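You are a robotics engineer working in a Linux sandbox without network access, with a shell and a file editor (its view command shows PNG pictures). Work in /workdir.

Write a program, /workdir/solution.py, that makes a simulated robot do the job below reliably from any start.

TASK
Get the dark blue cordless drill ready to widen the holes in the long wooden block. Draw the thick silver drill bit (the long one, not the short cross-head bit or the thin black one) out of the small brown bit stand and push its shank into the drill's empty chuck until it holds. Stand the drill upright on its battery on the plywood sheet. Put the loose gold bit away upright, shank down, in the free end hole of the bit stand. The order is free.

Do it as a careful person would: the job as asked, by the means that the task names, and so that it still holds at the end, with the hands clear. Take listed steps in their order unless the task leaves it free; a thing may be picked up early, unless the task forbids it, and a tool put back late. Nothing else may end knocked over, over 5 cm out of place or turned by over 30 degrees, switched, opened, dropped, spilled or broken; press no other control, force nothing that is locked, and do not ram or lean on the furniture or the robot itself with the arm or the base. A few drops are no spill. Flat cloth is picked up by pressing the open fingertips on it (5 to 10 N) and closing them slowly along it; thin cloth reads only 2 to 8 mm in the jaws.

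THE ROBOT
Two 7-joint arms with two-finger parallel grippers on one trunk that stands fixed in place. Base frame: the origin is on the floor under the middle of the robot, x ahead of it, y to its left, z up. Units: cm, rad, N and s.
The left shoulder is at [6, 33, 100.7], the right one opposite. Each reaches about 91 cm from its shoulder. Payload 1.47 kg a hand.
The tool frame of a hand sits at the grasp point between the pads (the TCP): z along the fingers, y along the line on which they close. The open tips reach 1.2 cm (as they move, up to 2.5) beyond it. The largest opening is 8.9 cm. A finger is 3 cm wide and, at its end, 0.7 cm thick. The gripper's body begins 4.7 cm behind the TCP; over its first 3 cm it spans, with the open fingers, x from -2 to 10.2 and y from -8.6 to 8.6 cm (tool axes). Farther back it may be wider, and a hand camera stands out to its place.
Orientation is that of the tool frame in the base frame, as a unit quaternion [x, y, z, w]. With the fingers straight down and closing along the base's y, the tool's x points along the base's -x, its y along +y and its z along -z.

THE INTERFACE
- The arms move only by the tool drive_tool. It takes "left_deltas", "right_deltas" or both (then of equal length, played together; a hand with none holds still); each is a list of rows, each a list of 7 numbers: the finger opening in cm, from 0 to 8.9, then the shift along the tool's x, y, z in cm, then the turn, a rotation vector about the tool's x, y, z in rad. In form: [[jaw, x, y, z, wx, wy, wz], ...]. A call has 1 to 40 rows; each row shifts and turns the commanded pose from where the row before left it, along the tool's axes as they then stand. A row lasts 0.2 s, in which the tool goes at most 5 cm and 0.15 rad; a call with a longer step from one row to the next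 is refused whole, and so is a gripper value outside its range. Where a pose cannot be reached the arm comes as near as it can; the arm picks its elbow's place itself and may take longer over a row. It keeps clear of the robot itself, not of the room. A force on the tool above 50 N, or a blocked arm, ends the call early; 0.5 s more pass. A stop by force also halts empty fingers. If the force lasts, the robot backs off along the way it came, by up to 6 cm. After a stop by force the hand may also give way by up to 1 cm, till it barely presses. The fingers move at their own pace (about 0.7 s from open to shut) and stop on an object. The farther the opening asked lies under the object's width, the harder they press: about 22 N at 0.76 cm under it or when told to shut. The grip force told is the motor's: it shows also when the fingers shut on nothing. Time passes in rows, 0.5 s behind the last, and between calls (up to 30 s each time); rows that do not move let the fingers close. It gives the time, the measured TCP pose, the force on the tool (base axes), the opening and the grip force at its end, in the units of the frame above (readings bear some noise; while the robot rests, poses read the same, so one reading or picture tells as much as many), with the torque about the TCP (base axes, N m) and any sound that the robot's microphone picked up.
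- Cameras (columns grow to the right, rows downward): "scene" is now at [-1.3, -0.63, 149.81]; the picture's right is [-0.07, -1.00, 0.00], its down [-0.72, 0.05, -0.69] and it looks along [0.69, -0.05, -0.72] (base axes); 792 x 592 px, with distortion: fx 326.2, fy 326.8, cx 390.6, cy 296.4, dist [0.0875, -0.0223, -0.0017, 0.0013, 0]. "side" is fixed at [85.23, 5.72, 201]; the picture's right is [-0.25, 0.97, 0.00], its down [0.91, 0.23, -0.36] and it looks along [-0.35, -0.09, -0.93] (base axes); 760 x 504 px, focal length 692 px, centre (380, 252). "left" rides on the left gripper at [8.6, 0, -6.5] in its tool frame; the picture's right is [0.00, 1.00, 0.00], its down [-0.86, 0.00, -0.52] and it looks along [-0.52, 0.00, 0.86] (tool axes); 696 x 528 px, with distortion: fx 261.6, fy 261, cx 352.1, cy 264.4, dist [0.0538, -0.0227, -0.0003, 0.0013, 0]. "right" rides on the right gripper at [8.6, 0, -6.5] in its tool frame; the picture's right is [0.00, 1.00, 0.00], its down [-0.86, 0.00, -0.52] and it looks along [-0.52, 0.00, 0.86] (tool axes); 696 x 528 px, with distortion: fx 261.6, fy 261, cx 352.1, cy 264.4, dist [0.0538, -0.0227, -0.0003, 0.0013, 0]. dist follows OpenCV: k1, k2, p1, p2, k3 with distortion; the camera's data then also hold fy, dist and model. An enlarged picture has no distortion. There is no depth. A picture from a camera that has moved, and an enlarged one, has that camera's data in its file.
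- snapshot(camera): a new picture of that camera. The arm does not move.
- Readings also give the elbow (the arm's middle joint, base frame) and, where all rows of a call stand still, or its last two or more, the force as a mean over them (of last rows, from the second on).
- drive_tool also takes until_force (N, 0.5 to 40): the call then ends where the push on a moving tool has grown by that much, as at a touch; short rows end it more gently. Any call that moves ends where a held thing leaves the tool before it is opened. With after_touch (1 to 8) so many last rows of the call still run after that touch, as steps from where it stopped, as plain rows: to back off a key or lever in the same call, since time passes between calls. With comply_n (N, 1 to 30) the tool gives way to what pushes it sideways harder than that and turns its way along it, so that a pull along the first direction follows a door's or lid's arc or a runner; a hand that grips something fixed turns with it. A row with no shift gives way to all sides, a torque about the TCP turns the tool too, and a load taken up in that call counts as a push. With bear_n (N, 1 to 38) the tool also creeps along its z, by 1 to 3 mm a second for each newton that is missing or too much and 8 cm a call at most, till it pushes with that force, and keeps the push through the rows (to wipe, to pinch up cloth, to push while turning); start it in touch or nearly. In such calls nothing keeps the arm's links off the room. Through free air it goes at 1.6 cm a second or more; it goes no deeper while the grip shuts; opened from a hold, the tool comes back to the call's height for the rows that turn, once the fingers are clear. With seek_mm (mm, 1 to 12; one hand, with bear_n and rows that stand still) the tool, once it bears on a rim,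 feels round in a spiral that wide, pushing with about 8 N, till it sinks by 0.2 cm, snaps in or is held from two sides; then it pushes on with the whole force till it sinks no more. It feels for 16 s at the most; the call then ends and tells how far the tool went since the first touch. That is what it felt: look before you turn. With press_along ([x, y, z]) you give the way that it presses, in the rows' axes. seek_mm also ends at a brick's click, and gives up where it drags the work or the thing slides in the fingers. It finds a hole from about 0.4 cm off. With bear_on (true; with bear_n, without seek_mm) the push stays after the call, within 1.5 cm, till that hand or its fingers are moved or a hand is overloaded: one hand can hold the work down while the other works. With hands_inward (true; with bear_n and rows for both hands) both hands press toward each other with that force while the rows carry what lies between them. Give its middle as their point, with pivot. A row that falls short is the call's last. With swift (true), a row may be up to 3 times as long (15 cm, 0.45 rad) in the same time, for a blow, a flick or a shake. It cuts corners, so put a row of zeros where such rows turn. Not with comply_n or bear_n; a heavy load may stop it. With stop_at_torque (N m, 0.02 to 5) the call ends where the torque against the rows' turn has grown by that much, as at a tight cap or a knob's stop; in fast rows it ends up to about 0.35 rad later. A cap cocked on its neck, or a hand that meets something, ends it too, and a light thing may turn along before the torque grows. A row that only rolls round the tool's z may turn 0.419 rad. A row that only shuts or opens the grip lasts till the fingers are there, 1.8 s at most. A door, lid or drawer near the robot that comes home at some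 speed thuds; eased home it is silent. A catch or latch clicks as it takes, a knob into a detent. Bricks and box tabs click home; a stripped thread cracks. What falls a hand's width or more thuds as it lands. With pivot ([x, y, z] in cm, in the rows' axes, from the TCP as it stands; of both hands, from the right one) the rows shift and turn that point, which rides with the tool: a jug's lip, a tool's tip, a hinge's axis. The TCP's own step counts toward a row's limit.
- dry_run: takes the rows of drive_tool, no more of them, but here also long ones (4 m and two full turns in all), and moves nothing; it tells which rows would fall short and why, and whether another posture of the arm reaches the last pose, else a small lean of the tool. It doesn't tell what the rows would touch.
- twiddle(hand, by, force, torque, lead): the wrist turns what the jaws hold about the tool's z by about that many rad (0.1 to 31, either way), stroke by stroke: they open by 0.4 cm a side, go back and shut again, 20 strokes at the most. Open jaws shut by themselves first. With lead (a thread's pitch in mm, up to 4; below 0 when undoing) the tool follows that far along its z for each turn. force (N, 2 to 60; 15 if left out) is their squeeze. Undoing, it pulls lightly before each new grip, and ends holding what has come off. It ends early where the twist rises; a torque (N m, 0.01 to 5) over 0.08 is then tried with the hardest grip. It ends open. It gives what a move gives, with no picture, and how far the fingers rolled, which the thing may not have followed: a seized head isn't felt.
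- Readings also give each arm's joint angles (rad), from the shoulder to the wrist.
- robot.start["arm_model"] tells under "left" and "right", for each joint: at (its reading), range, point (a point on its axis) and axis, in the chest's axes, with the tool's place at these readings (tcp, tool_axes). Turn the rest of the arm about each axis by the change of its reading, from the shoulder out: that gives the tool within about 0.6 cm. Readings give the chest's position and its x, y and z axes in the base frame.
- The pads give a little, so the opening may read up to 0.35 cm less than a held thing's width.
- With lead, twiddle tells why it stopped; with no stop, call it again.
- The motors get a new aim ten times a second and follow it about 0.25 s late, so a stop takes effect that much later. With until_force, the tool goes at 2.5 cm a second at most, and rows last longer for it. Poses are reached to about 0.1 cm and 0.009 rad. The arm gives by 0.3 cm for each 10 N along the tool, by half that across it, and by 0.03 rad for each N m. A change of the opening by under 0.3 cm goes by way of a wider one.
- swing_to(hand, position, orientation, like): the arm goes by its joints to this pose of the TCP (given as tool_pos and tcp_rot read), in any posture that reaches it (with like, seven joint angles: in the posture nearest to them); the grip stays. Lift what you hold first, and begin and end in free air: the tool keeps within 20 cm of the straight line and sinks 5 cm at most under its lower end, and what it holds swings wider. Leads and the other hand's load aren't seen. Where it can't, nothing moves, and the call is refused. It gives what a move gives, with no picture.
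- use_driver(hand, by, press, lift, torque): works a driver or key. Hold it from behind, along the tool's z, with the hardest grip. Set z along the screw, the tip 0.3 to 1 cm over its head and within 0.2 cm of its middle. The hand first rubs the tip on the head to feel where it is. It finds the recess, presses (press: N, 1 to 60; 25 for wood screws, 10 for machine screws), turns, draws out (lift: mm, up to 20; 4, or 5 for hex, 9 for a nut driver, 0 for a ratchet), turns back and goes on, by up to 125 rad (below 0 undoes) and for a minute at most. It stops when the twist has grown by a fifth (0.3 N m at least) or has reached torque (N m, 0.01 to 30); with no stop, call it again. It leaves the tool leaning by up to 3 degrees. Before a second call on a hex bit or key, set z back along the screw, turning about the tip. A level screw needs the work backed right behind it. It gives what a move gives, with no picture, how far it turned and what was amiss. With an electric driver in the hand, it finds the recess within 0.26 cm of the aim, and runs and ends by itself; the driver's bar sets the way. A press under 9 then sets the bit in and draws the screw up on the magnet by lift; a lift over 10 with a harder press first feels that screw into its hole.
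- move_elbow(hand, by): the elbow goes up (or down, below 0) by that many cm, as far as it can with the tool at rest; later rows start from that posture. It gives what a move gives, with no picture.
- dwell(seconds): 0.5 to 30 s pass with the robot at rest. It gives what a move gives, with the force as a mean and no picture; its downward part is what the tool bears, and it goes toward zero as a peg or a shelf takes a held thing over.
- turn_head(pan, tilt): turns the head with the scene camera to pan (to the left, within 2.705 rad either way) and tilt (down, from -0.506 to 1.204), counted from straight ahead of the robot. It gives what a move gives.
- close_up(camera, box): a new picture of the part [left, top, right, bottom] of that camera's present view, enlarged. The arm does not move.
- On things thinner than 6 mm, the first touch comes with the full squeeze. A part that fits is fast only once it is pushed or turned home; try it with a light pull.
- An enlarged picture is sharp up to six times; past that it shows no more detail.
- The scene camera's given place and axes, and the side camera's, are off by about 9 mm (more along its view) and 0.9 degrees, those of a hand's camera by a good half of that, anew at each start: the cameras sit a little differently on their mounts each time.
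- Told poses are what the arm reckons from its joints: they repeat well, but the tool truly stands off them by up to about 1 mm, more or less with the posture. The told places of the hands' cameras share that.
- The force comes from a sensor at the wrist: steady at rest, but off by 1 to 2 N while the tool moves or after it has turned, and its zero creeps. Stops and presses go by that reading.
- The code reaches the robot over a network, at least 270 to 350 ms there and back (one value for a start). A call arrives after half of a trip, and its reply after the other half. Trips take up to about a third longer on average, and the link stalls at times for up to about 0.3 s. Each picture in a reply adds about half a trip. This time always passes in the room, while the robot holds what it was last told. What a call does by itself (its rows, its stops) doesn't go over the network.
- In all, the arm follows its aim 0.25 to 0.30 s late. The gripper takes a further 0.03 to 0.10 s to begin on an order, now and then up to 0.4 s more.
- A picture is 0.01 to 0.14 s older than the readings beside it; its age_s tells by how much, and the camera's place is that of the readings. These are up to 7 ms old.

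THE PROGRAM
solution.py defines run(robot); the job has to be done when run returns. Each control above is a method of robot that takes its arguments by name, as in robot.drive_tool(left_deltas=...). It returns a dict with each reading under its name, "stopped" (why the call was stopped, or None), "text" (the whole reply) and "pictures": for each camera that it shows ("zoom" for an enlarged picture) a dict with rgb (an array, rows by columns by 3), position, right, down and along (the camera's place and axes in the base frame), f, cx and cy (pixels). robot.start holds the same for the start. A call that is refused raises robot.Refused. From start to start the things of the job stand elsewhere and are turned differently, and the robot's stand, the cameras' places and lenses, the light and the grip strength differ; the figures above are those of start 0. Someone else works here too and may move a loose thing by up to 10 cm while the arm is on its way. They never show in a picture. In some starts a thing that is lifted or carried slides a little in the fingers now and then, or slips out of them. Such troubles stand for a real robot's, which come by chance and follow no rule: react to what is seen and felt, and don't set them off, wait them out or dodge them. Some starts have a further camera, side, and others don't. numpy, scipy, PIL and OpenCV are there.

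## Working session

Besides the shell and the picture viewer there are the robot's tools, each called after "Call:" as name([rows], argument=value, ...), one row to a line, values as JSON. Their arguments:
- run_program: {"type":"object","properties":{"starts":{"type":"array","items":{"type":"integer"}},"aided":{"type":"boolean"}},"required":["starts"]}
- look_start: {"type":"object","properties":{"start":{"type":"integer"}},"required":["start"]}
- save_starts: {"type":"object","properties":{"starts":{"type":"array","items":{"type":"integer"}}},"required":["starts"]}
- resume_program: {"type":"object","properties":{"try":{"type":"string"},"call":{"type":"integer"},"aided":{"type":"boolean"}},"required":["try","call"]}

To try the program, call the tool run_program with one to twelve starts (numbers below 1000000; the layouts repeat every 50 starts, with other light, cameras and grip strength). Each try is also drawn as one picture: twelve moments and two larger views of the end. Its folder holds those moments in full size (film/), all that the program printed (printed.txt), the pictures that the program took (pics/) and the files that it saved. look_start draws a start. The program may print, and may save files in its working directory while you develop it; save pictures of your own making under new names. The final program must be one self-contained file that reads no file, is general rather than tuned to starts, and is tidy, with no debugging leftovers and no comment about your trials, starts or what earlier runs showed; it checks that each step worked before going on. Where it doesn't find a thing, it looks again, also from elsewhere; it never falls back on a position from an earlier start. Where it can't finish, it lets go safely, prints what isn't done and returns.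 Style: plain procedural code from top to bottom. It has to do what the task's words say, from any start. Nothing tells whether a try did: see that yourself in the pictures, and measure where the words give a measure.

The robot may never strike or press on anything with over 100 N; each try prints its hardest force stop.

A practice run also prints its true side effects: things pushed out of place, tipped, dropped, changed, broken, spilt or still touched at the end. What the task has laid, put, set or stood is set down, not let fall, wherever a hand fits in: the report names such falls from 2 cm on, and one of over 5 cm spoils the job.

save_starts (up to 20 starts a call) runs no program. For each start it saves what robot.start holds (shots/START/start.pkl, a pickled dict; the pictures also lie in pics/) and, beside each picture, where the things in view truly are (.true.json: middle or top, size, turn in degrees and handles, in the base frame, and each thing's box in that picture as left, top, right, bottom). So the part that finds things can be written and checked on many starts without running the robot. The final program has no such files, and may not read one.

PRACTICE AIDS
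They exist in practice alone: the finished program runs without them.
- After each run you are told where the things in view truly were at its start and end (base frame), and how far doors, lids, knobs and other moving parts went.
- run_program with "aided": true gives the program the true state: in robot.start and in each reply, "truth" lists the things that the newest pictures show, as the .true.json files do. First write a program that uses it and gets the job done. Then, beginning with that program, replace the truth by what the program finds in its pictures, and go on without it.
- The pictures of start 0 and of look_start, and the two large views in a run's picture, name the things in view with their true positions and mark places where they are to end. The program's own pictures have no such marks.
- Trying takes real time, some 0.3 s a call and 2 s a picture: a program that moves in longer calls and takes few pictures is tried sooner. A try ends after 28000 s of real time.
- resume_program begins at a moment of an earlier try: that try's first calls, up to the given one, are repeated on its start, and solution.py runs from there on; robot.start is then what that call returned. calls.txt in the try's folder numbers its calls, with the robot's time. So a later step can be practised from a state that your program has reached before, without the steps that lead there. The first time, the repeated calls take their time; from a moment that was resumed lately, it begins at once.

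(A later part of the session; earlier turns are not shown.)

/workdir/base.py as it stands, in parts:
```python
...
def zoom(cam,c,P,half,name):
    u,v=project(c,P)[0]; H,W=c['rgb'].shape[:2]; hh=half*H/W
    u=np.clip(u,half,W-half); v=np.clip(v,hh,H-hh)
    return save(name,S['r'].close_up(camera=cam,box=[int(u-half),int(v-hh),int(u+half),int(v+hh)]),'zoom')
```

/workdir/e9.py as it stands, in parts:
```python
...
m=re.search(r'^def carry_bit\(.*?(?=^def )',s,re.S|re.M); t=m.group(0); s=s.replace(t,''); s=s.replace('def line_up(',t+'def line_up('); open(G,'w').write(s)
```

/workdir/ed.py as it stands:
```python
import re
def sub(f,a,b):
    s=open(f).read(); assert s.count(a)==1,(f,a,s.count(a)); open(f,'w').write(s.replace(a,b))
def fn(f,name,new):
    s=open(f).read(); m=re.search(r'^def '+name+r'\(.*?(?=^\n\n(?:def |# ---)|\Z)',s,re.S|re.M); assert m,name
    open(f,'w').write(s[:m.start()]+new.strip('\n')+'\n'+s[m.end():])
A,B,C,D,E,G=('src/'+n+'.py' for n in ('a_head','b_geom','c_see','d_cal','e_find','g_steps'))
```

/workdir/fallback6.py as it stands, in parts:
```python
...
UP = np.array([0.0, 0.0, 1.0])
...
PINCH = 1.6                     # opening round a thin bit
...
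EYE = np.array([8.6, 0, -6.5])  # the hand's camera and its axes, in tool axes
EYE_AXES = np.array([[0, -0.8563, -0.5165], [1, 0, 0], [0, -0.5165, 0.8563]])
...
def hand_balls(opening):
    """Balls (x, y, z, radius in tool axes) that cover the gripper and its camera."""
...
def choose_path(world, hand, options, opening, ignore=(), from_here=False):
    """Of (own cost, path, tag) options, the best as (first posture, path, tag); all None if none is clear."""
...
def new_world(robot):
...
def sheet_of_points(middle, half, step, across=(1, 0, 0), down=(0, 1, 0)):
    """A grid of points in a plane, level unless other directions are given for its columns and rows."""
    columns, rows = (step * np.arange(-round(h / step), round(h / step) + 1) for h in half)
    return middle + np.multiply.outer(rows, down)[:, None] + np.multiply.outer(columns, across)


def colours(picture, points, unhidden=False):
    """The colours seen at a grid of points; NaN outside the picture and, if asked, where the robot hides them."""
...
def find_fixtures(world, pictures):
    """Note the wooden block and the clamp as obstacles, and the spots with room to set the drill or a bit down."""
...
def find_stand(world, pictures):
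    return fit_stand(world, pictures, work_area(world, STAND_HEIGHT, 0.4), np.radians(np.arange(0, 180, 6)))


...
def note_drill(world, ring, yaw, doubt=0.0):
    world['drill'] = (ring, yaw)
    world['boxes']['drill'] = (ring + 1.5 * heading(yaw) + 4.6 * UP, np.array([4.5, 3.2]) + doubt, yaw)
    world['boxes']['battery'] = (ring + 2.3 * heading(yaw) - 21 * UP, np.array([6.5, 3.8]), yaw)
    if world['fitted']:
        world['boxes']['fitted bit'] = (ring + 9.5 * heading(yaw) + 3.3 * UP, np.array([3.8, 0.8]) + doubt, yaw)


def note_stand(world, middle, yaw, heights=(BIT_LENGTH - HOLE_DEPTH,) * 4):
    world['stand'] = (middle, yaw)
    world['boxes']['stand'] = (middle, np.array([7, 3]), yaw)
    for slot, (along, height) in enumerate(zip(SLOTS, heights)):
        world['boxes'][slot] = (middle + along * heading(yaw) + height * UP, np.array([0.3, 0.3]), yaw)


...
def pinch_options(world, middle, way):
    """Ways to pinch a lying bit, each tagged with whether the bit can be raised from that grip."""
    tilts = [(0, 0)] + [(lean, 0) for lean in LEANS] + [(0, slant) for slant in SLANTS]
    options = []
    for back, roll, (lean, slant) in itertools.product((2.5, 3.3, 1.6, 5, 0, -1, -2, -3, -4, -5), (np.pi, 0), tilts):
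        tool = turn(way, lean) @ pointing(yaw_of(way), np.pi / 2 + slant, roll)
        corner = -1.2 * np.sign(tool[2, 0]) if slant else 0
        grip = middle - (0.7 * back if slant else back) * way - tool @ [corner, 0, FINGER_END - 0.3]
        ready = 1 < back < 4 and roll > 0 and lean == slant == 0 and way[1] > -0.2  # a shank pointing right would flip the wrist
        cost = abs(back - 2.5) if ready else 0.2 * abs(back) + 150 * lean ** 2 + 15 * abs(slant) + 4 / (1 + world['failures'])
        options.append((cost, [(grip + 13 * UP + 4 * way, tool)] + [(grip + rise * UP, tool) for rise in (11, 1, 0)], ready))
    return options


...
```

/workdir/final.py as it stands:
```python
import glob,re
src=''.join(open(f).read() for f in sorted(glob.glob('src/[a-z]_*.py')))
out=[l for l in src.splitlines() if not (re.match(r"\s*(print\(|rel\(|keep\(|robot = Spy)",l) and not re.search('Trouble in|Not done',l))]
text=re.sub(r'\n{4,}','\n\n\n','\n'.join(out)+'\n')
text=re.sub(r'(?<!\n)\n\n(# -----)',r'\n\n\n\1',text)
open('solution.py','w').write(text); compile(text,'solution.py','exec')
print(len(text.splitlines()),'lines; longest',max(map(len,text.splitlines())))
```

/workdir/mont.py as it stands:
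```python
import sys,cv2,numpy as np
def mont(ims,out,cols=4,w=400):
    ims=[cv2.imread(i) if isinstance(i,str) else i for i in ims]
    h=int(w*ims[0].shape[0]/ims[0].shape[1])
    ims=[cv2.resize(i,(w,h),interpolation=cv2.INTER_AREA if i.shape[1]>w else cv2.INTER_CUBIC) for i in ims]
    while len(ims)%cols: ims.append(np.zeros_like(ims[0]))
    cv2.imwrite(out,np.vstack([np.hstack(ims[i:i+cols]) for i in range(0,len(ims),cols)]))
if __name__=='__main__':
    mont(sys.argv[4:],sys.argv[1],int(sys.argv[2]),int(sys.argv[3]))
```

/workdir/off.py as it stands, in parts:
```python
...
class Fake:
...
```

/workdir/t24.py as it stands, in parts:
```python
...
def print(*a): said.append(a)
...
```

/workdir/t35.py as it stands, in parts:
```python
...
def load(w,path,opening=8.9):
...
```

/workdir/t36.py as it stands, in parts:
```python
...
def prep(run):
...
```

View /workdir/v/m.png

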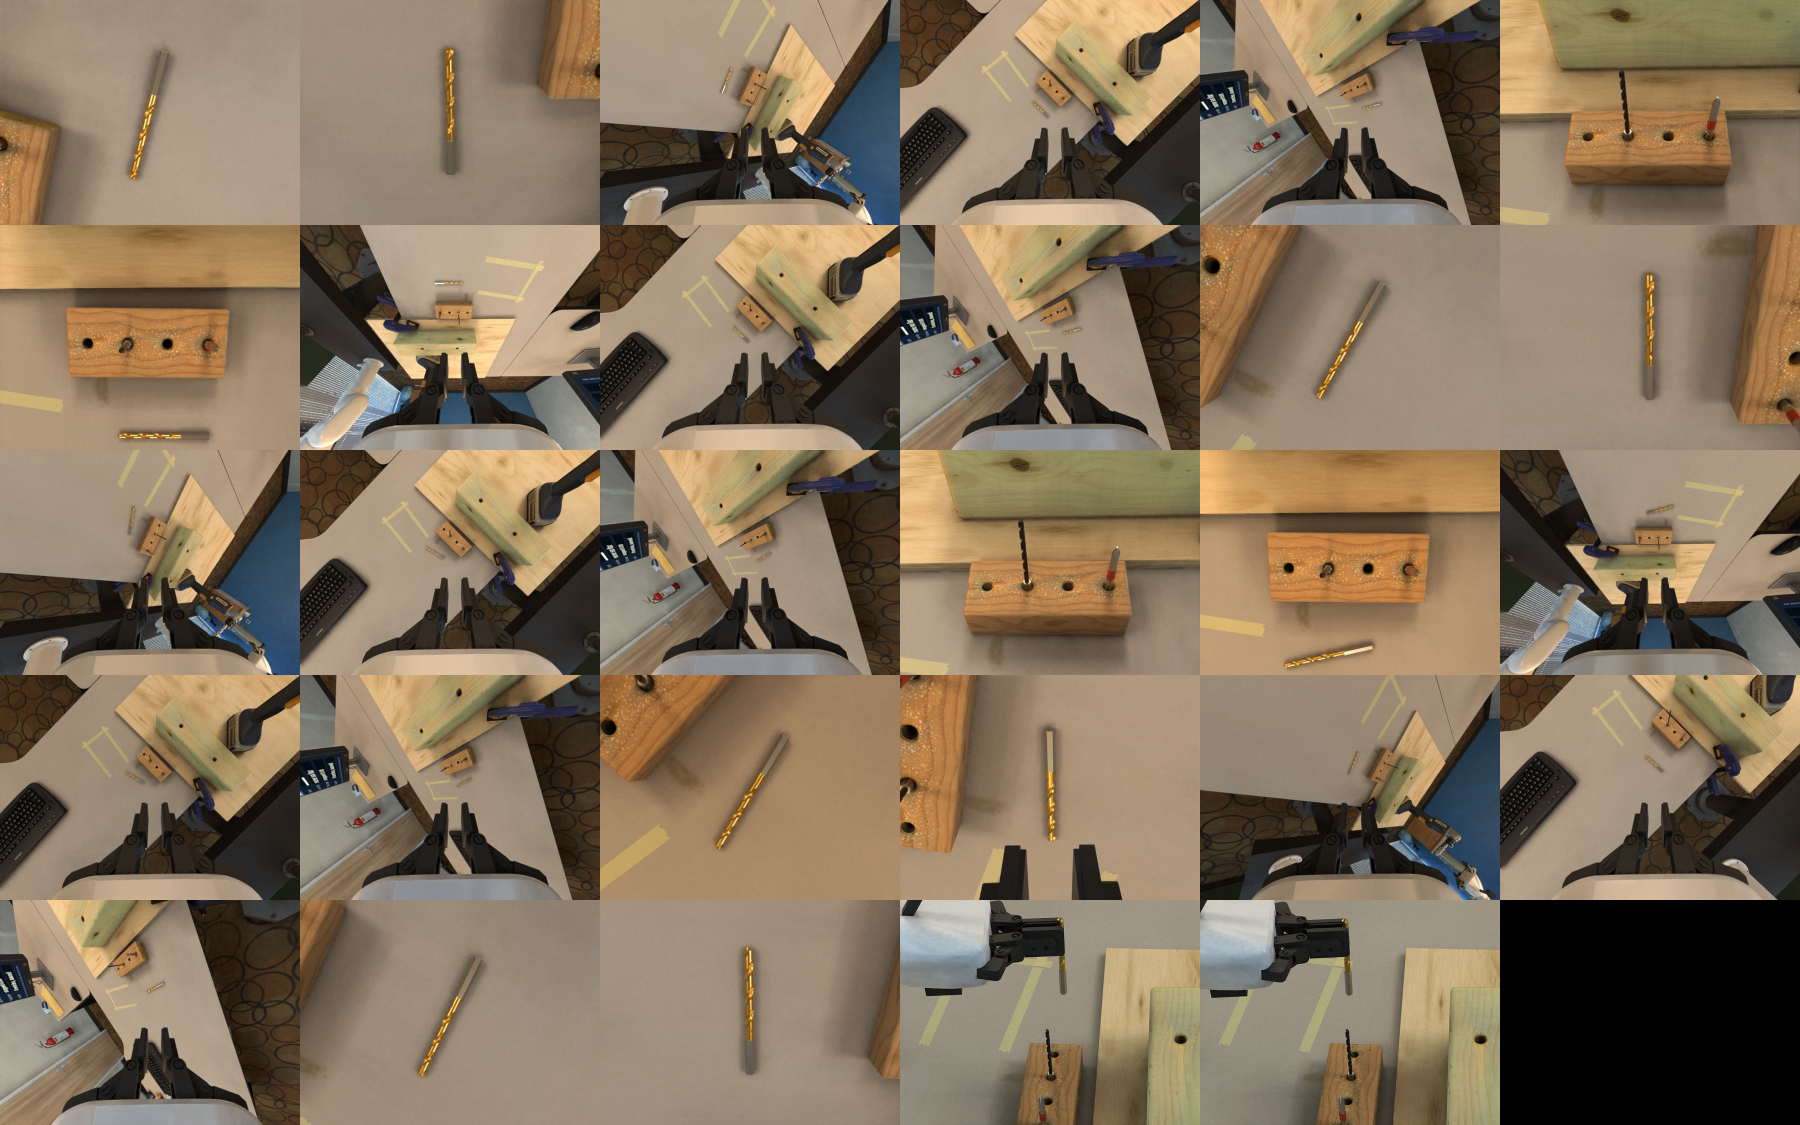

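```bash
cd /workdir && python3 - <<'EOF'
exec(open('ed.py').read())
sub(G,"""        options.append((cost, [(grip + 13 * UP + 4 * way, tool)] + [(grip + rise * UP, tool) for rise in (11, 1, 0)], ready))
""","""        hover = middle - tool @ [1.5, 0, 15.2]  # from here the camera sees the bit clear of the fingers
        options.append((cost, [(hover, tool)] + [(grip + rise * UP, tool) for rise in (11, 1, 0)], ready))
""")
EOF
sed -n '/^def choose_path/,/^def holds/p' src/b_geom* | head -60; cat > t43.py <<'EOF'
from t36 import *
w0,ps=prep('066_start238'); w=new_world(Fake(38)); w.update(w0); find_fixtures(w,ps); note_stand(w,*find_stand(w,ps)); note_drill(w,np.array([57.5,-32.5,104.75]),r_(139))
middle,way=np.array([49.7,10,75.35]),np.array([-1.,0,0])
opts=pinch_options(w,middle,way); p=load(w,'runs/066_start238/pics/007_left',1.6); worst=0
print(opts[0][1][0][0]-middle, opts[0][1][0][1][:,0])
for c,path,ready in opts[:18]:
    place,tool=path[0]; b=hand_balls(1.6); b[:,:3]=place+b[:,:3]@tool.T
    p.update(place=place+tool@EYE,axes=tool@EYE_AXES,balls=b)
    print(round(c,1),ready,place-middle,np.isnan(colours(p,sheet_of_points(middle,(6.2,1.3),0.1),True)).mean())
for f in (0,3):
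    w['failures']=f; s,path,ready=choose_path(w,'left',pinch_options(w,middle,way),PINCH); print(ready,[q[0] for q in path],path[0][1][:,0],path[0][1][:,2])
EOF
python3 t43.py
```

```text
def choose_path(world, hand, options, opening, ignore=(), from_here=False):
    """Of (own cost, path, tag) options, the best as (first posture, path, tag); all None if none is clear."""
    best, least = (None, None, None), 45 if from_here else 90
    balls = hand_balls(opening)
    for own, path, tag in sorted(options, key=lambda option: option[0]):
        gap = min(room_gap(world, place + balls[:, :3] @ tool.T, balls[:, 3], ignore) for place, tool in path)
        if gap > 0.2 and own + 2 * max(2 - gap, 0) ** 2 < least - 0.3:
            starts = joints_now(world, hand)[None] if from_here else open_postures(world, hand, path[0])
            start, cost = rate_path(world, hand, path, opening, ignore, starts)
            if own + cost < least and not (from_here and falls_short(world, hand, path)):
                best, least = (start, path, tag), own + cost
    return best


# ---------------------------------------------------------------- moving

def joints_now(world, hand):
    return np.array(world['read'][hand + '_joint angles'])


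def pose_now(world, hand):
    read = world['read']
    return read[hand + '_tool_pos'] + world['offset'][hand], Rotation.from_quat(read[hand + '_tcp_rot']).as_matrix()


def force_now(world, hand):
    return np.array(world['read'][hand + '_contact_force'])


def play(world, hand, rows, **options):
    """Run rows without their finger opening; tell whether the call was stopped or fell short."""
    rows = [[world['jaw'][hand], *map(float, row)] for row in rows]
    for first in range(0, len(rows), 40):
        world['read'] = world['robot'].drive_tool(**{hand + '_deltas': rows[first:first + 40]}, **options)
        if world['read']['stopped'] or 'out of reach' in world['read']['text']:
            return True
    return False


def rest(world, hand, rows=2):
    play(world, hand, [np.zeros(6)] * rows)


def set_jaw(world, hand, opening):
    world['jaw'][hand] = opening
    rest(world, hand, 3)
    return world['read'][hand + '_opening']


def glide(world, hand, path, step=3.0, swing=0.1, eased=False, **options):
    """Go straight from pose to pose; tell whether the move was stopped."""
    poses = [pose_now(world, hand)]
    for pose in path:
        poses += between(poses[-1], pose, step, swing, eased)
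    return play(world, hand, rows_between(poses), **options)


def shift_by(world, hand, shift, step=2.0, **options):
    place, tool = pose_now(world, hand)
    return glide(world, hand, [(place + shift, tool)], step, **options)
block [ 52.4  -13.2   85.06] 0.0 1.4565079
clamp [36.4  -4.   80.96] 150.0 0.7197516
ply 214 [ 47.   -43.    76.16] [ 62.   -29.    76.16]
stand [53.6   3.6  78.36] 174.0 0.73415667
[-1.5  0.  15.2] [ 1.  0. -0.]
0.0 True [-1.5  0.  15.2] 0.0
5.5 False [-1.5   1.21 15.15] 0.0
5.5 False [-1.5  -1.21 15.15] 0.0
8.3 False [-1.5   2.42 15.01] 0.0
8.3 False [-1.5  -2.42 15.01] 0.0
9.0 False [-5.92  0.   14.08] 0.0
9.0 False [ 3.06  0.   14.96] 0.0
13.5 False [-9.82  0.   11.7 ] 0.0
13.5 False [ 7.34 -0.   13.39] 0.0
4.5 False [ 1.5  0.  15.2] 0.0
5.5 False [ 1.5   1.21 15.15] 0.0
5.5 False [ 1.5  -1.21 15.15] 0.0
8.3 False [ 1.5   2.42 15.01] 0.0
8.3 False [ 1.5  -2.42 15.01] 0.0
9.0 False [-3.06  0.   14.96] 0.0
9.0 False [ 5.92  0.   14.08] 0.0
13.5 False [-7.34  0.   13.39] 0.0
13.5 False [ 9.82 -0.   11.7 ] 0.0
False [array([51.2 , 10.  , 90.55]), array([44.7, 10. , 88.5]), array([44.7, 10. , 78.5]), array([44.7, 10. , 77.5])] [-1. -0.  0.] [-0.  0. -1.]
False [array([51.2 , 10.  , 90.55]), array([44.7, 10. , 88.5]), array([44.7, 10. , 78.5]), array([44.7, 10. , 77.5])] [-1. -0.  0.] [-0.  0. -1.]
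```

```bash
cd /workdir && python3 final.py && python3 lint.py; diff fallback6.py solution.py
```

```text
1389 lines; longest 130
unused top {'run'}
1153c1153,1154
<         options.append((cost, [(grip + 13 * UP + 4 * way, tool)] + [(grip + rise * UP, tool) for rise in (11, 1, 0)], ready))
---
>         hover = middle - tool @ [1.5, 0, 15.2]  # from here the camera sees the bit clear of the fingers
>         options.append((cost, [(hover, tool)] + [(grip + rise * UP, tool) for rise in (11, 1, 0)], ready))
```

Call:
run_program(starts=[238,245,246,248,250,251,252,253,254,255,257,268])

```text
start 238: the program ran to its end; ended at 585 s after 271 calls; force stops 0; side effects: none; picture: runs/067_start238/film.png
truly, at the start (base frame, cm): drill chuck middle [60.0, 21.0, 106.2], turned to -0.0 degrees (shut 0.0, open 360.0); cordless angle drill middle [60.0, 23.1, 94.4], turned -90.0 degrees; plywood sheet top [57.0, -32.0, 76.2], turned 90.0 degrees; gold drill bit middle [49.8, 10.0, 75.3], turned 90.0 degrees; first bit stand hole top [48.7, 4.1, 76.0], turned 175.0 degrees; wooden block middle [50.6, -14.2, 80.6], turned 90.0 degrees; bar clamp middle [37.4, -4.5, 68.1], turned 152.0 degrees; thick silver drill bit middle [55.6, 3.4, 80.7], turned 175.0 degrees; thin black drill bit middle [52.2, 3.8, 80.7], turned 175.0 degrees
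truly, at the end (base frame, cm): drill chuck middle [54.2, -30.4, 107.4], turned to -3.3 degrees (shut 0.0, open 360.0); cordless angle drill middle [55.7, -31.7, 95.6], turned 139.0 degrees; plywood sheet top [57.0, -32.0, 76.2], turned 90.0 degrees; gold drill bit middle [48.6, 4.0, 80.7], turned 4.0 degrees; first bit stand hole top [48.7, 4.1, 76.0], turned 175.0 degrees; thick silver drill bit middle [50.9, -27.6, 107.4], turned 49.0 degrees; drill direction switch middle [56.0, -32.7, 97.4], slid to 0.5 (shut -0.5, open 0.5); drill trigger middle [55.4, -31.5, 94.1], slid to -0.0 (shut 0.0, open 0.7)
truly, parts that move: drill chuck turns from 0 (shut) to 360 (open) degrees: -0 at the start, -3.3 to -0 on the way, -3.3 at the end; drill direction switch slides from -5 (shut) to 5 (open) mm: 5 at the start, 5 to 5 on the way, 5 at the end; drill trigger slides from 0 (shut) to 7 (open) mm: -0 at the start, -0 to -0 on the way, -0 at the end; sleep key slides from 0 (shut) to 2 (open) mm: -0 at the start, -0 to -0 on the way, -0 at the end; mute key slides from 0 (shut) to 2 (open) mm: -0 at the start, -0 to -0 on the way, -0 at the end; quieter key slides from 0 (shut) to 2 (open) mm: -0 at the start, -0 to -0 on the way, -0 at the end; escape key slides from 0 (shut) to 4 (open) mm: -0 at the start, -0 to -0 on the way, -0 at the end; f-one key slides from 0 (shut) to 4 (open) mm: -0 at the start, -0 to -0 on the way, -0 at the end
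Trouble in putting the gold bit away: the fingers missed the gold bit

start 245: the program ran to its end; ended at 502 s after 232 calls; force stops 0; side effects: none; picture: runs/067_start245/film.png
truly, at the start (base frame, cm): drill chuck middle [60.0, 31.0, 106.2], turned to -0.0 degrees (shut 0.0, open 360.0); cordless angle drill middle [60.0, 33.1, 94.4], turned -90.0 degrees; plywood sheet top [57.0, -22.0, 76.2], turned 90.0 degrees; gold drill bit middle [49.7, 20.0, 75.3], turned 90.0 degrees; first bit stand hole top [63.4, 11.6, 76.0], turned -86.0 degrees; wooden block middle [50.7, -4.2, 80.6], turned 90.0 degrees; bar clamp middle [37.4, 5.5, 68.1], turned 152.0 degrees
truly, at the end (base frame, cm): drill chuck middle [54.4, -19.4, 107.4], turned to -3.2 degrees (shut 0.0, open 360.0); cordless angle drill middle [55.9, -20.7, 95.6], turned 139.0 degrees; plywood sheet top [57.0, -22.0, 76.2], turned 90.0 degrees; gold drill bit middle [63.4, 11.6, 80.7], turned 73.0 degrees; first bit stand hole top [63.4, 11.6, 76.0], turned -86.0 degrees; thick silver drill bit middle [51.1, -16.6, 107.4], turned -131.0 degrees
truly, parts that move: drill chuck turns from 0 (shut) to 360 (open) degrees: -0 at the start, -3.3 to -0 on the way, -3.2 at the end; drill direction switch slides from -5 (shut) to 5 (open) mm: 5 at the start, 5 to 5 on the way, 5 at the end; drill trigger slides from 0 (shut) to 7 (open) mm: -0 at the start, -0 to -0 on the way, -0 at the end; escape key slides from 0 (shut) to 4 (open) mm: -0 at the start, -0 to -0 on the way, -0 at the end; sleep key slides from 0 (shut) to 2 (open) mm: -0 at the start, -0 to -0 on the way, -0 at the end; mute key slides from 0 (shut) to 2 (open) mm: -0 at the start, -0 to -0 on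 the way, -0 at the end; quieter key slides from 0 (shut) to 2 (open) mm: -0 at the start, -0 to -0 on the way, -0 at the end; zoom key slides from 0 (shut) to 2 (open) mm: -0 at the start, -0 to -0 on the way, -0 at the end

start 246: the program ran to its end; ended at 475 s after 222 calls; force stops 0; side effects: none; picture: runs/067_start246/film.png
truly, at the start (base frame, cm): drill chuck middle [65.0, 31.0, 106.2], turned to -0.0 degrees (shut 0.0, open 360.0); cordless angle drill middle [65.0, 33.1, 94.4], turned -90.0 degrees; plywood sheet top [62.0, -22.0, 76.2], turned 90.0 degrees; gold drill bit middle [54.8, 20.0, 75.3], turned 90.0 degrees; first bit stand hole top [47.7, 28.1, 76.0], turned -99.0 degrees; wooden block middle [55.6, -4.2, 80.6], turned 90.0 degrees; bar clamp middle [42.4, 5.5, 68.1], turned 152.0 degrees; drill direction switch middle [65.5, 33.9, 96.2], slid to 0.5 (shut -0.5, open 0.5)
truly, at the end (base frame, cm): drill chuck middle [50.1, -19.8, 107.4], turned to -1.2 degrees (shut 0.0, open 360.0); cordless angle drill middle [51.6, -21.2, 95.6], turned 139.0 degrees; plywood sheet top [62.0, -22.0, 76.2], turned 90.0 degrees; gold drill bit middle [47.7, 28.2, 80.7], turned -67.0 degrees; first bit stand hole top [47.7, 28.1, 76.0], turned -99.0 degrees; thick silver drill bit middle [46.8, -17.0, 107.4], turned -131.0 degrees; drill direction switch middle [51.9, -22.1, 97.4], slid to 0.5 (shut -0.5, open 0.5); drill trigger middle [51.3, -20.9, 94.1], slid to -0.0 (shut 0.0, open 0.7)
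truly, parts that move: drill chuck turns from 0 (shut) to 360 (open) degrees: -0 at the start, -2.1 to -0 on the way, -1.2 at the end; drill direction switch slides from -5 (shut) to 5 (open) mm: 5 at the start, 5 to 5 on the way, 5 at the end; drill trigger slides from 0 (shut) to 7 (open) mm: -0 at the start, -0 to -0 on the way, -0 at the end; sleep key slides from 0 (shut) to 2 (open) mm: -0 at the start, -0 to -0 on the way, -0 at the end; mute key slides from 0 (shut) to 2 (open) mm: -0 at the start, -0 to -0 on the way, -0 at the end; zoom key slides from 0 (shut) to 2 (open) mm: -0 at the start, -0 to -0 on the way, -0 at the end; escape key slides from 0 (shut) to 4 (open) mm: -0 at the start, -0 to -0 on the way, -0 at the end; sliding clamp jaw slides from 0 (shut) to 135 (open) mm: 41.7 at the start, 41.7 to 41.7 on the way, 41.7 at the end

start 248: the program ran to its end; ended at 591 s after 276 calls; force stops 0; side effects: none; picture: runs/067_start248/film.png
truly, at the start (base frame, cm): drill chuck middle [65.0, 26.0, 106.2], turned to -0.0 degrees (shut 0.0, open 360.0); cordless angle drill middle [65.0, 28.1, 94.4], turned -90.0 degrees; plywood sheet top [62.0, -27.0, 76.2], turned 90.0 degrees; gold drill bit middle [54.8, 15.0, 75.3], turned 90.0 degrees; first bit stand hole top [62.5, 8.6, 76.0], turned 7.0 degrees
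truly, at the end (base frame, cm): drill chuck middle [51.1, -26.8, 107.4], turned to -0.9 degrees (shut 0.0, open 360.0); cordless angle drill middle [52.6, -28.1, 95.6], turned 140.0 degrees; plywood sheet top [62.0, -27.0, 76.2], turned 90.0 degrees; gold drill bit middle [62.6, 8.6, 80.7], turned 74.0 degrees; first bit stand hole top [62.5, 8.6, 76.0], turned 7.0 degrees; thick silver drill bit middle [47.7, -24.0, 107.4], turned -130.0 degrees; drill direction switch middle [52.9, -29.0, 97.4], slid to 0.5 (shut -0.5, open 0.5); drill trigger middle [52.3, -27.8, 94.1], slid to -0.0 (shut 0.0, open 0.7)
truly, parts that move: drill chuck turns from 0 (shut) to 360 (open) degrees: -0 at the start, -0.9 to -0 on the way, -0.9 at the end; drill direction switch slides from -5 (shut) to 5 (open) mm: 5 at the start, 5 to 5 on the way, 5 at the end; drill trigger slides from 0 (shut) to 7 (open) mm: -0 at the start, -0 to -0 on the way, -0 at the end; sleep key slides from 0 (shut) to 2 (open) mm: -0 at the start, -0 to -0 on the way, -0 at the end; mute key slides from 0 (shut) to 2 (open) mm: -0 at the start, -0 to -0 on the way, -0 at the end; zoom key slides from 0 (shut) to 2 (open) mm: -0 at the start, -0 to -0 on the way, -0 at the end; escape key slides from 0 (shut) to 4 (open) mm: -0 at the start, -0 to -0 on the way, -0 at the end; quieter key slides from 0 (shut) to 2 (open) mm: -0 at the start, -0 to -0 on the way, -0 at the end
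Trouble in putting the gold bit away: the fingers missed the gold bit

start 250: the program ran to its end; ended at 642 s after 301 calls; force stops 0; side effects: none; picture: runs/067_start250/film.png
truly, at the start (base frame, cm): drill chuck middle [65.0, 31.0, 106.2], turned to -0.0 degrees (shut 0.0, open 360.0); cordless angle drill middle [65.0, 33.1, 94.4], turned -90.0 degrees; plywood sheet top [62.0, -22.0, 76.2], turned 90.0 degrees; gold drill bit middle [54.8, 20.0, 75.3], turned 90.0 degrees; first bit stand hole top [53.2, 14.0, 76.0], turned -177.0 degrees
truly, at the end (base frame, cm): drill chuck middle [50.9, -19.3, 107.4], turned to -1.3 degrees (shut 0.0, open 360.0); cordless angle drill middle [52.4, -20.7, 95.6], turned 138.0 degrees; plywood sheet top [62.0, -22.0, 76.2], turned 90.0 degrees; gold drill bit middle [53.1, 14.1, 80.7], turned -72.0 degrees; first bit stand hole top [53.2, 14.0, 76.0], turned -177.0 degrees; thick silver drill bit middle [47.7, -16.4, 107.4], turned 47.0 degrees; drill direction switch middle [52.6, -21.6, 97.4], slid to 0.5 (shut -0.5, open 0.5)
truly, parts that move: drill chuck turns from 0 (shut) to 360 (open) degrees: -0 at the start, -1.3 to -0 on the way, -1.3 at the end; drill direction switch slides from -5 (shut) to 5 (open) mm: 5 at the start, 5 to 5 on the way, 5 at the end; drill trigger slides from 0 (shut) to 7 (open) mm: -0 at the start, -0 to -0 on the way, -0 at the end; sleep key slides from 0 (shut) to 2 (open) mm: -0 at the start, -0 to -0 on the way, -0 at the end; mute key slides from 0 (shut) to 2 (open) mm: -0 at the start, -0 to -0 on the way, -0 at the end; zoom key slides from 0 (shut) to 2 (open) mm: -0 at the start, -0 to -0 on the way, -0 at the end; escape key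 slides from 0 (shut) to 4 (open) mm: -0 at the start, -0 to -0 on the way, -0 at the end; sliding clamp jaw slides from 0 (shut) to 135 (open) mm: 41.7 at the start, 41.7 to 41.7 on the way, 41.7 at the end
Trouble in putting the gold bit away: the left arm was stopped on its way

start 251: the program ran to its end; ended at 552 s after 267 calls; force stops 0; side effects: none; picture: runs/067_start251/film.png
truly, at the start (base frame, cm): drill chuck middle [70.0, 26.0, 106.2], turned to -0.0 degrees (shut 0.0, open 360.0); cordless angle drill middle [70.0, 28.1, 94.4], turned -90.0 degrees; plywood sheet top [67.0, -27.0, 76.2], turned 90.0 degrees; gold drill bit middle [59.8, 15.0, 75.3], turned 90.0 degrees; first bit stand hole top [47.2, 21.7, 76.0], turned -159.0 degrees; bar clamp middle [47.4, 0.5, 68.1], turned 152.0 degrees; wooden block middle [60.6, -9.2, 80.6], turned 90.0 degrees
truly, at the end (base frame, cm): drill chuck middle [53.3, -24.3, 107.4], turned to -1.1 degrees (shut 0.0, open 360.0); cordless angle drill middle [54.8, -25.7, 95.6], turned 136.0 degrees; plywood sheet top [67.0, -27.0, 76.2], turned 90.0 degrees; gold drill bit middle [47.1, 21.8, 80.7], turned 28.0 degrees; first bit stand hole top [47.2, 21.7, 76.0], turned -159.0 degrees; thick silver drill bit middle [50.2, -21.3, 107.4], turned -134.0 degrees; drill direction switch middle [55.0, -26.7, 97.4], slid to 0.5 (shut -0.5, open 0.5); drill trigger middle [54.5, -25.4, 94.1], slid to -0.0 (shut 0.0, open 0.7)
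truly, parts that move: drill chuck turns from 0 (shut) to 360 (open) degrees: -0 at the start, -1.1 to -0 on the way, -1.1 at the end; drill direction switch slides from -5 (shut) to 5 (open) mm: 5 at the start, 5 to 5 on the way, 5 at the end; drill trigger slides from 0 (shut) to 7 (open) mm: -0 at the start, -0 to -0 on the way, -0 at the end; sleep key slides from 0 (shut) to 2 (open) mm: -0 at the start, -0 to -0 on the way, -0 at the end; mute key slides from 0 (shut) to 2 (open) mm: -0 at the start, -0 to -0 on the way, -0 at the end; zoom key slides from 0 (shut) to 2 (open) mm: -0 at the start, -0 to -0 on the way, -0 at the end; escape key slides from 0 (shut) to 4 (open) mm: -0 at the start, -0 to -0 on the way, -0 at the end; sliding clamp jaw slides from 0 (shut) to 135 (open) mm: 41.7 at the start, 41.7 to 41.7 on the way, 41.7 at the end
Trouble in putting the gold bit away: the gold bit did not come up with the fingers

start 252: the program ran to its end; ended at 486 s after 224 calls; force stops 0; side effects: none; picture: runs/067_start252/film.png
truly, at the start (base frame, cm): drill chuck middle [65.0, 26.0, 106.2], turned to -0.0 degrees (shut 0.0, open 360.0); cordless angle drill middle [65.0, 28.1, 94.4], turned -90.0 degrees; plywood sheet top [62.0, -27.0, 76.2], turned 90.0 degrees; gold drill bit middle [54.8, 15.0, 75.3], turned 90.0 degrees; first bit stand hole top [52.9, 21.8, 76.0], turned -7.0 degrees; bar clamp middle [42.4, 0.5, 68.1], turned 152.0 degrees; wooden block middle [55.6, -9.2, 80.6], turned 90.0 degrees
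truly, at the end (base frame, cm): drill chuck middle [53.3, -25.0, 107.4], turned to 6.9 degrees (shut 0.0, open 360.0); cordless angle drill middle [54.8, -26.3, 95.6], turned 139.0 degrees; plywood sheet top [62.0, -27.0, 76.2], turned 90.0 degrees; gold drill bit middle [52.8, 21.8, 80.7], turned 9.0 degrees; first bit stand hole top [52.9, 21.8, 76.0], turned -7.0 degrees; thick silver drill bit middle [50.0, -22.2, 107.4], turned 49.0 degrees; drill direction switch middle [55.1, -27.2, 97.4], slid to 0.5 (shut -0.5, open 0.5); drill trigger middle [54.5, -26.0, 94.1], slid to -0.0 (shut 0.0, open 0.7)
truly, parts that move: drill chuck turns from 0 (shut) to 360 (open) degrees: -0 at the start, -0 to 6.9 on the way, 6.9 at the end; drill direction switch slides from -5 (shut) to 5 (open) mm: 5 at the start, 5 to 5 on the way, 5 at the end; drill trigger slides from 0 (shut) to 7 (open) mm: -0 at the start, -0 to -0 on the way, -0 at the end; sleep key slides from 0 (shut) to 2 (open) mm: -0 at the start, -0 to -0 on the way, -0 at the end; mute key slides from 0 (shut) to 2 (open) mm: -0 at the start, -0 to -0 on the way, -0 at the end; zoom key slides from 0 (shut) to 2 (open) mm: -0 at the start, -0 to -0 on the way, -0 at the end; escape key slides from 0 (shut) to 4 (open) mm: -0 at the start, -0 to -0 on the way, -0 at the end; sliding clamp jaw slides from 0 (shut) to 135 (open) mm: 41.7 at the start, 41.7 to 41.7 on the way, 41.7 at the end

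start 253: the program ran to its end; ended at 565 s after 260 calls; force stops 0; side effects: none; picture: runs/067_start253/film.png
truly, at the start (base frame, cm): drill chuck middle [65.0, 21.0, 106.2], turned to -0.0 degrees (shut 0.0, open 360.0); cordless angle drill middle [65.0, 23.1, 94.4], turned -90.0 degrees; plywood sheet top [62.0, -32.0, 76.2], turned 90.0 degrees; gold drill bit middle [54.8, 10.0, 75.3], turned 90.0 degrees; first bit stand hole top [54.2, 21.9, 76.0], turned 19.0 degrees
truly, at the end (base frame, cm): drill chuck middle [54.0, -29.9, 107.4], turned to -2.6 degrees (shut 0.0, open 360.0); cordless angle drill middle [55.5, -31.1, 95.6], turned 140.0 degrees; plywood sheet top [62.0, -32.0, 76.2], turned 90.0 degrees; gold drill bit middle [54.2, 22.0, 80.7], turned -62.0 degrees; first bit stand hole top [54.2, 21.9, 76.0], turned 19.0 degrees; thick silver drill bit middle [50.7, -27.1, 107.4], turned 50.0 degrees; drill direction switch middle [55.8, -32.0, 97.4], slid to 0.5 (shut -0.5, open 0.5); drill trigger middle [55.2, -30.9, 94.1], slid to -0.0 (shut 0.0, open 0.7)
truly, parts that move: drill chuck turns from 0 (shut) to 360 (open) degrees: -0 at the start, -2.6 to -0 on the way, -2.6 at the end; drill trigger slides from 0 (shut) to 7 (open) mm: -0 at the start, -0 to -0 on the way, -0 at the end; drill direction switch slides from -5 (shut) to 5 (open) mm: 5 at the start, 5 to 5 on the way, 5 at the end; sleep key slides from 0 (shut) to 2 (open) mm: -0 at the start, -0 to -0 on the way, -0 at the end; mute key slides from 0 (shut) to 2 (open) mm: -0 at the start, -0 to -0 on the way, -0 at the end; zoom key slides from 0 (shut) to 2 (open) mm: -0 at the start, -0 to -0 on the way, -0 at the end; escape key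 slides from 0 (shut) to 4 (open) mm: -0 at the start, -0 to -0 on the way, -0 at the end; sliding clamp jaw slides from 0 (shut) to 135 (open) mm: 41.7 at the start, 41.7 to 41.7 on the way, 41.7 at the end
Trouble in putting the gold bit away: the fingers missed the gold bit

start 254: the program ran to its end; ended at 477 s after 226 calls; force stops 0; side effects: none; picture: runs/067_start254/film.png
truly, at the start (base frame, cm): drill chuck middle [70.0, 26.0, 106.2], turned to -0.0 degrees (shut 0.0, open 360.0); cordless angle drill middle [70.0, 28.1, 94.4], turned -90.0 degrees; plywood sheet top [67.0, -27.0, 76.2], turned 90.0 degrees; gold drill bit middle [59.8, 15.0, 75.3], turned 90.0 degrees; first bit stand hole top [73.1, 7.8, 76.0], turned 11.0 degrees
truly, at the end (base frame, cm): drill chuck middle [53.5, -24.8, 107.4], turned to -3.3 degrees (shut 0.0, open 360.0); cordless angle drill middle [55.0, -26.1, 95.6], turned 139.0 degrees; plywood sheet top [67.0, -27.0, 76.2], turned 90.0 degrees; gold drill bit middle [73.1, 7.9, 80.7], turned 2.0 degrees; first bit stand hole top [73.1, 7.8, 76.0], turned 11.0 degrees; thick silver drill bit middle [50.2, -21.9, 107.4], turned -131.0 degrees; drill direction switch middle [55.3, -27.0, 97.4], slid to 0.5 (shut -0.5, open 0.5); drill trigger middle [54.7, -25.8, 94.1], slid to -0.0 (shut 0.0, open 0.7)
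truly, parts that move: drill chuck turns from 0 (shut) to 360 (open) degrees: -0 at the start, -3.3 to -0 on the way, -3.3 at the end; drill direction switch slides from -5 (shut) to 5 (open) mm: 5 at the start, 5 to 5 on the way, 5 at the end; drill trigger slides from 0 (shut) to 7 (open) mm: -0 at the start, -0 to -0 on the way, -0 at the end; sleep key slides from 0 (shut) to 2 (open) mm: -0 at the start, -0 to -0 on the way, -0 at the end; mute key slides from 0 (shut) to 2 (open) mm: -0 at the start, -0 to -0 on the way, -0 at the end; zoom key slides from 0 (shut) to 2 (open) mm: -0 at the start, -0 to -0 on the way, -0 at the end; escape key slides from 0 (shut) to 4 (open) mm: -0 at the start, -0 to -0 on the way, -0 at the end; sliding clamp jaw slides from 0 (shut) to 135 (open) mm: 41.7 at the start, 41.7 to 41.7 on the way, 41.7 at the end

start 255: the program ran to its end; ended at 566 s after 273 calls; force stops 0; side effects: none; picture: runs/067_start255/film.png
truly, at the start (base frame, cm): drill chuck middle [60.0, 26.0, 106.2], turned to -0.0 degrees (shut 0.0, open 360.0); cordless angle drill middle [60.0, 28.1, 94.4], turned -90.0 degrees; plywood sheet top [57.0, -27.0, 76.2], turned 90.0 degrees; gold drill bit middle [49.8, 15.0, 75.3], turned 90.0 degrees; first bit stand hole top [59.9, 15.2, 76.0], turned 108.0 degrees; wooden block middle [50.6, -9.2, 80.6], turned 90.0 degrees; bar clamp middle [37.4, 0.5, 68.1], turned 152.0 degrees; drill direction switch middle [60.5, 28.9, 96.2], slid to 0.5 (shut -0.5, open 0.5)
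truly, at the end (base frame, cm): drill chuck middle [53.1, -25.0, 107.4], turned to -2.5 degrees (shut 0.0, open 360.0); cordless angle drill middle [54.7, -26.3, 95.6], turned 141.0 degrees; plywood sheet top [57.0, -27.0, 76.2], turned 90.0 degrees; gold drill bit middle [59.9, 15.2, 80.7], turned 61.0 degrees; first bit stand hole top [59.9, 15.2, 76.0], turned 108.0 degrees; thick silver drill bit middle [49.8, -22.2, 107.4], turned -130.0 degrees; drill direction switch middle [55.0, -27.2, 97.4], slid to 0.5 (shut -0.5, open 0.5); drill trigger middle [54.4, -26.0, 94.1], slid to -0.0 (shut 0.0, open 0.7)
truly, parts that move: drill chuck turns from 0 (shut) to 360 (open) degrees: -0 at the start, -2.5 to -0 on the way, -2.5 at the end; drill direction switch slides from -5 (shut) to 5 (open) mm: 5 at the start, 5 to 5 on the way, 5 at the end; drill trigger slides from 0 (shut) to 7 (open) mm: -0 at the start, -0 to -0 on the way, -0 at the end; sleep key slides from 0 (shut) to 2 (open) mm: -0 at the start, -0 to -0 on the way, -0 at the end; mute key slides from 0 (shut) to 2 (open) mm: -0 at the start, -0 to -0 on the way, -0 at the end; quieter key slides from 0 (shut) to 2 (open) mm: -0 at the start, -0 to -0 on the way, -0 at the end; escape key slides from 0 (shut) to 4 (open) mm: -0 at the start, -0 to -0 on the way, -0 at the end; louder key slides from 0 (shut) to 2 (open) mm: -0 at the start, -0 to -0 on the way, -0 at the end
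Trouble in putting the gold bit away: the fingers missed the gold bit

start 257: the program ran to its end; ended at 685 s after 305 calls; force stops 0; side effects: none; picture: runs/067_start257/film.png
truly, at the start (base frame, cm): drill chuck middle [65.0, 31.0, 106.2], turned to -0.0 degrees (shut 0.0, open 360.0); cordless angle drill middle [65.0, 33.1, 94.4], turned -90.0 degrees; plywood sheet top [62.0, -22.0, 76.2], turned 90.0 degrees; gold drill bit middle [54.8, 20.0, 75.3], turned 90.0 degrees; first bit stand hole top [51.2, 28.6, 76.0], turned -23.0 degrees
truly, at the end (base frame, cm): drill chuck middle [50.3, -20.2, 107.4], turned to -2.6 degrees (shut 0.0, open 360.0); cordless angle drill middle [51.9, -21.5, 95.6], turned 139.0 degrees; plywood sheet top [62.0, -22.0, 76.2], turned 90.0 degrees; gold drill bit middle [51.3, 28.6, 80.7], turned -73.0 degrees; first bit stand hole top [51.2, 28.6, 76.0], turned -23.0 degrees; thick silver drill bit middle [47.1, -17.3, 107.4], turned 49.0 degrees; drill direction switch middle [52.1, -22.4, 97.4], slid to 0.5 (shut -0.5, open 0.5); drill trigger middle [51.5, -21.2, 94.1], slid to -0.0 (shut 0.0, open 0.7); cross-head driver bit middle [41.6, 32.8, 79.5], turned -23.0 degrees
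truly, parts that move: drill chuck turns from 0 (shut) to 360 (open) degrees: -0 at the start, -3 to -0 on the way, -2.6 at the end; drill direction switch slides from -5 (shut) to 5 (open) mm: 5 at the start, 5 to 5 on the way, 5 at the end; drill trigger slides from 0 (shut) to 7 (open) mm: -0 at the start, -0 to -0 on the way, -0 at the end; sleep key slides from 0 (shut) to 2 (open) mm: -0 at the start, -0 to -0 on the way, -0 at the end; mute key slides from 0 (shut) to 2 (open) mm: -0 at the start, -0 to -0 on the way, -0 at the end; zoom key slides from 0 (shut) to 2 (open) mm: -0 at the start, -0 to -0 on the way, -0 at the end; escape key slides from 0 (shut) to 4 (open) mm: -0 at the start, -0 to -0 on the way, -0 at the end; sliding clamp jaw slides from 0 (shut) to 135 (open) mm: 41.7 at the start, 41.7 to 41.7 on the way, 41.7 at the end
Trouble in putting the gold bit away: the fingers missed the gold bit

start 268: the program ran to its end; ended at 501 s after 233 calls; force stops 0; side effects: none; picture: runs/067_start268/film.png
truly, at the start (base frame, cm): drill chuck middle [65.0, 21.1, 106.2], turned to -0.0 degrees (shut 0.0, open 360.0); cordless angle drill middle [65.0, 23.1, 94.4], turned -90.0 degrees; plywood sheet top [62.0, -32.0, 76.2], turned 90.0 degrees; gold drill bit middle [54.7, 10.0, 75.3], turned 90.0 degrees; first bit stand hole top [56.1, 17.3, 76.0], turned -91.0 degrees; bar clamp middle [42.4, -4.5, 68.1], turned 152.0 degrees; wooden block middle [55.7, -14.2, 80.6], turned 90.0 degrees
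truly, at the end (base frame, cm): drill chuck middle [53.7, -30.0, 107.4], turned to -2.4 degrees (shut 0.0, open 360.0); cordless angle drill middle [55.3, -31.3, 95.6], turned 139.0 degrees; plywood sheet top [62.0, -32.0, 76.2], turned 90.0 degrees; gold drill bit middle [56.1, 17.2, 80.7], turned 62.0 degrees; first bit stand hole top [56.2, 17.3, 76.0], turned -91.0 degrees; thick silver drill bit middle [50.5, -27.2, 107.4], turned -131.0 degrees; drill direction switch middle [55.6, -32.2, 97.4], slid to 0.5 (shut -0.5, open 0.5); drill trigger middle [55.0, -31.0, 94.1], slid to -0.0 (shut 0.0, open 0.7)
truly, parts that move: drill chuck turns from 0 (shut) to 360 (open) degrees: -0 at the start, -2.4 to -0 on the way, -2.4 at the end; drill direction switch slides from -5 (shut) to 5 (open) mm: 5 at the start, 5 to 5 on the way, 5 at the end; drill trigger slides from 0 (shut) to 7 (open) mm: -0 at the start, -0 to -0 on the way, -0 at the end; louder key slides from 0 (shut) to 2 (open) mm: -0 at the start, -0 to -0 on the way, -0 at the end; sleep key slides from 0 (shut) to 2 (open) mm: -0 at the start, -0 to -0 on the way, -0 at the end; mute key slides from 0 (shut) to 2 (open) mm: -0 at the start, -0 to -0 on the way, -0 at the end; quieter key slides from 0 (shut) to 2 (open) mm: -0 at the start, -0 to -0 on the way, -0 at the end; zoom key slides from 0 (shut) to 2 (open) mm: -0 at the start, -0 to -0 on the way, -0 at the end
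```

```bash
cd /workdir && cp solution.py fallback7.py; cat > ends.py <<'EOF'
import sys,glob,cv2,numpy as np
from mont import mont
ims=[]
for d in sorted(glob.glob(f'runs/{sys.argv[1]}_*')):
    ims.append(cv2.imread(sorted(glob.glob(d+'/pics/*zoom.png'))[-2]))
mont(ims,'v/m.png',4,420)
EOF
python3 ends.py 067; ls runs/067_start250/film
```

```text
00_0s.png
01_24s.png
02_47s.png
03_90s.png
04_122s.png
05_162s.png
06_203s.png
07_258s.png
08_319s.png
09_425s.png
10_530s.png
11_642s.png
```

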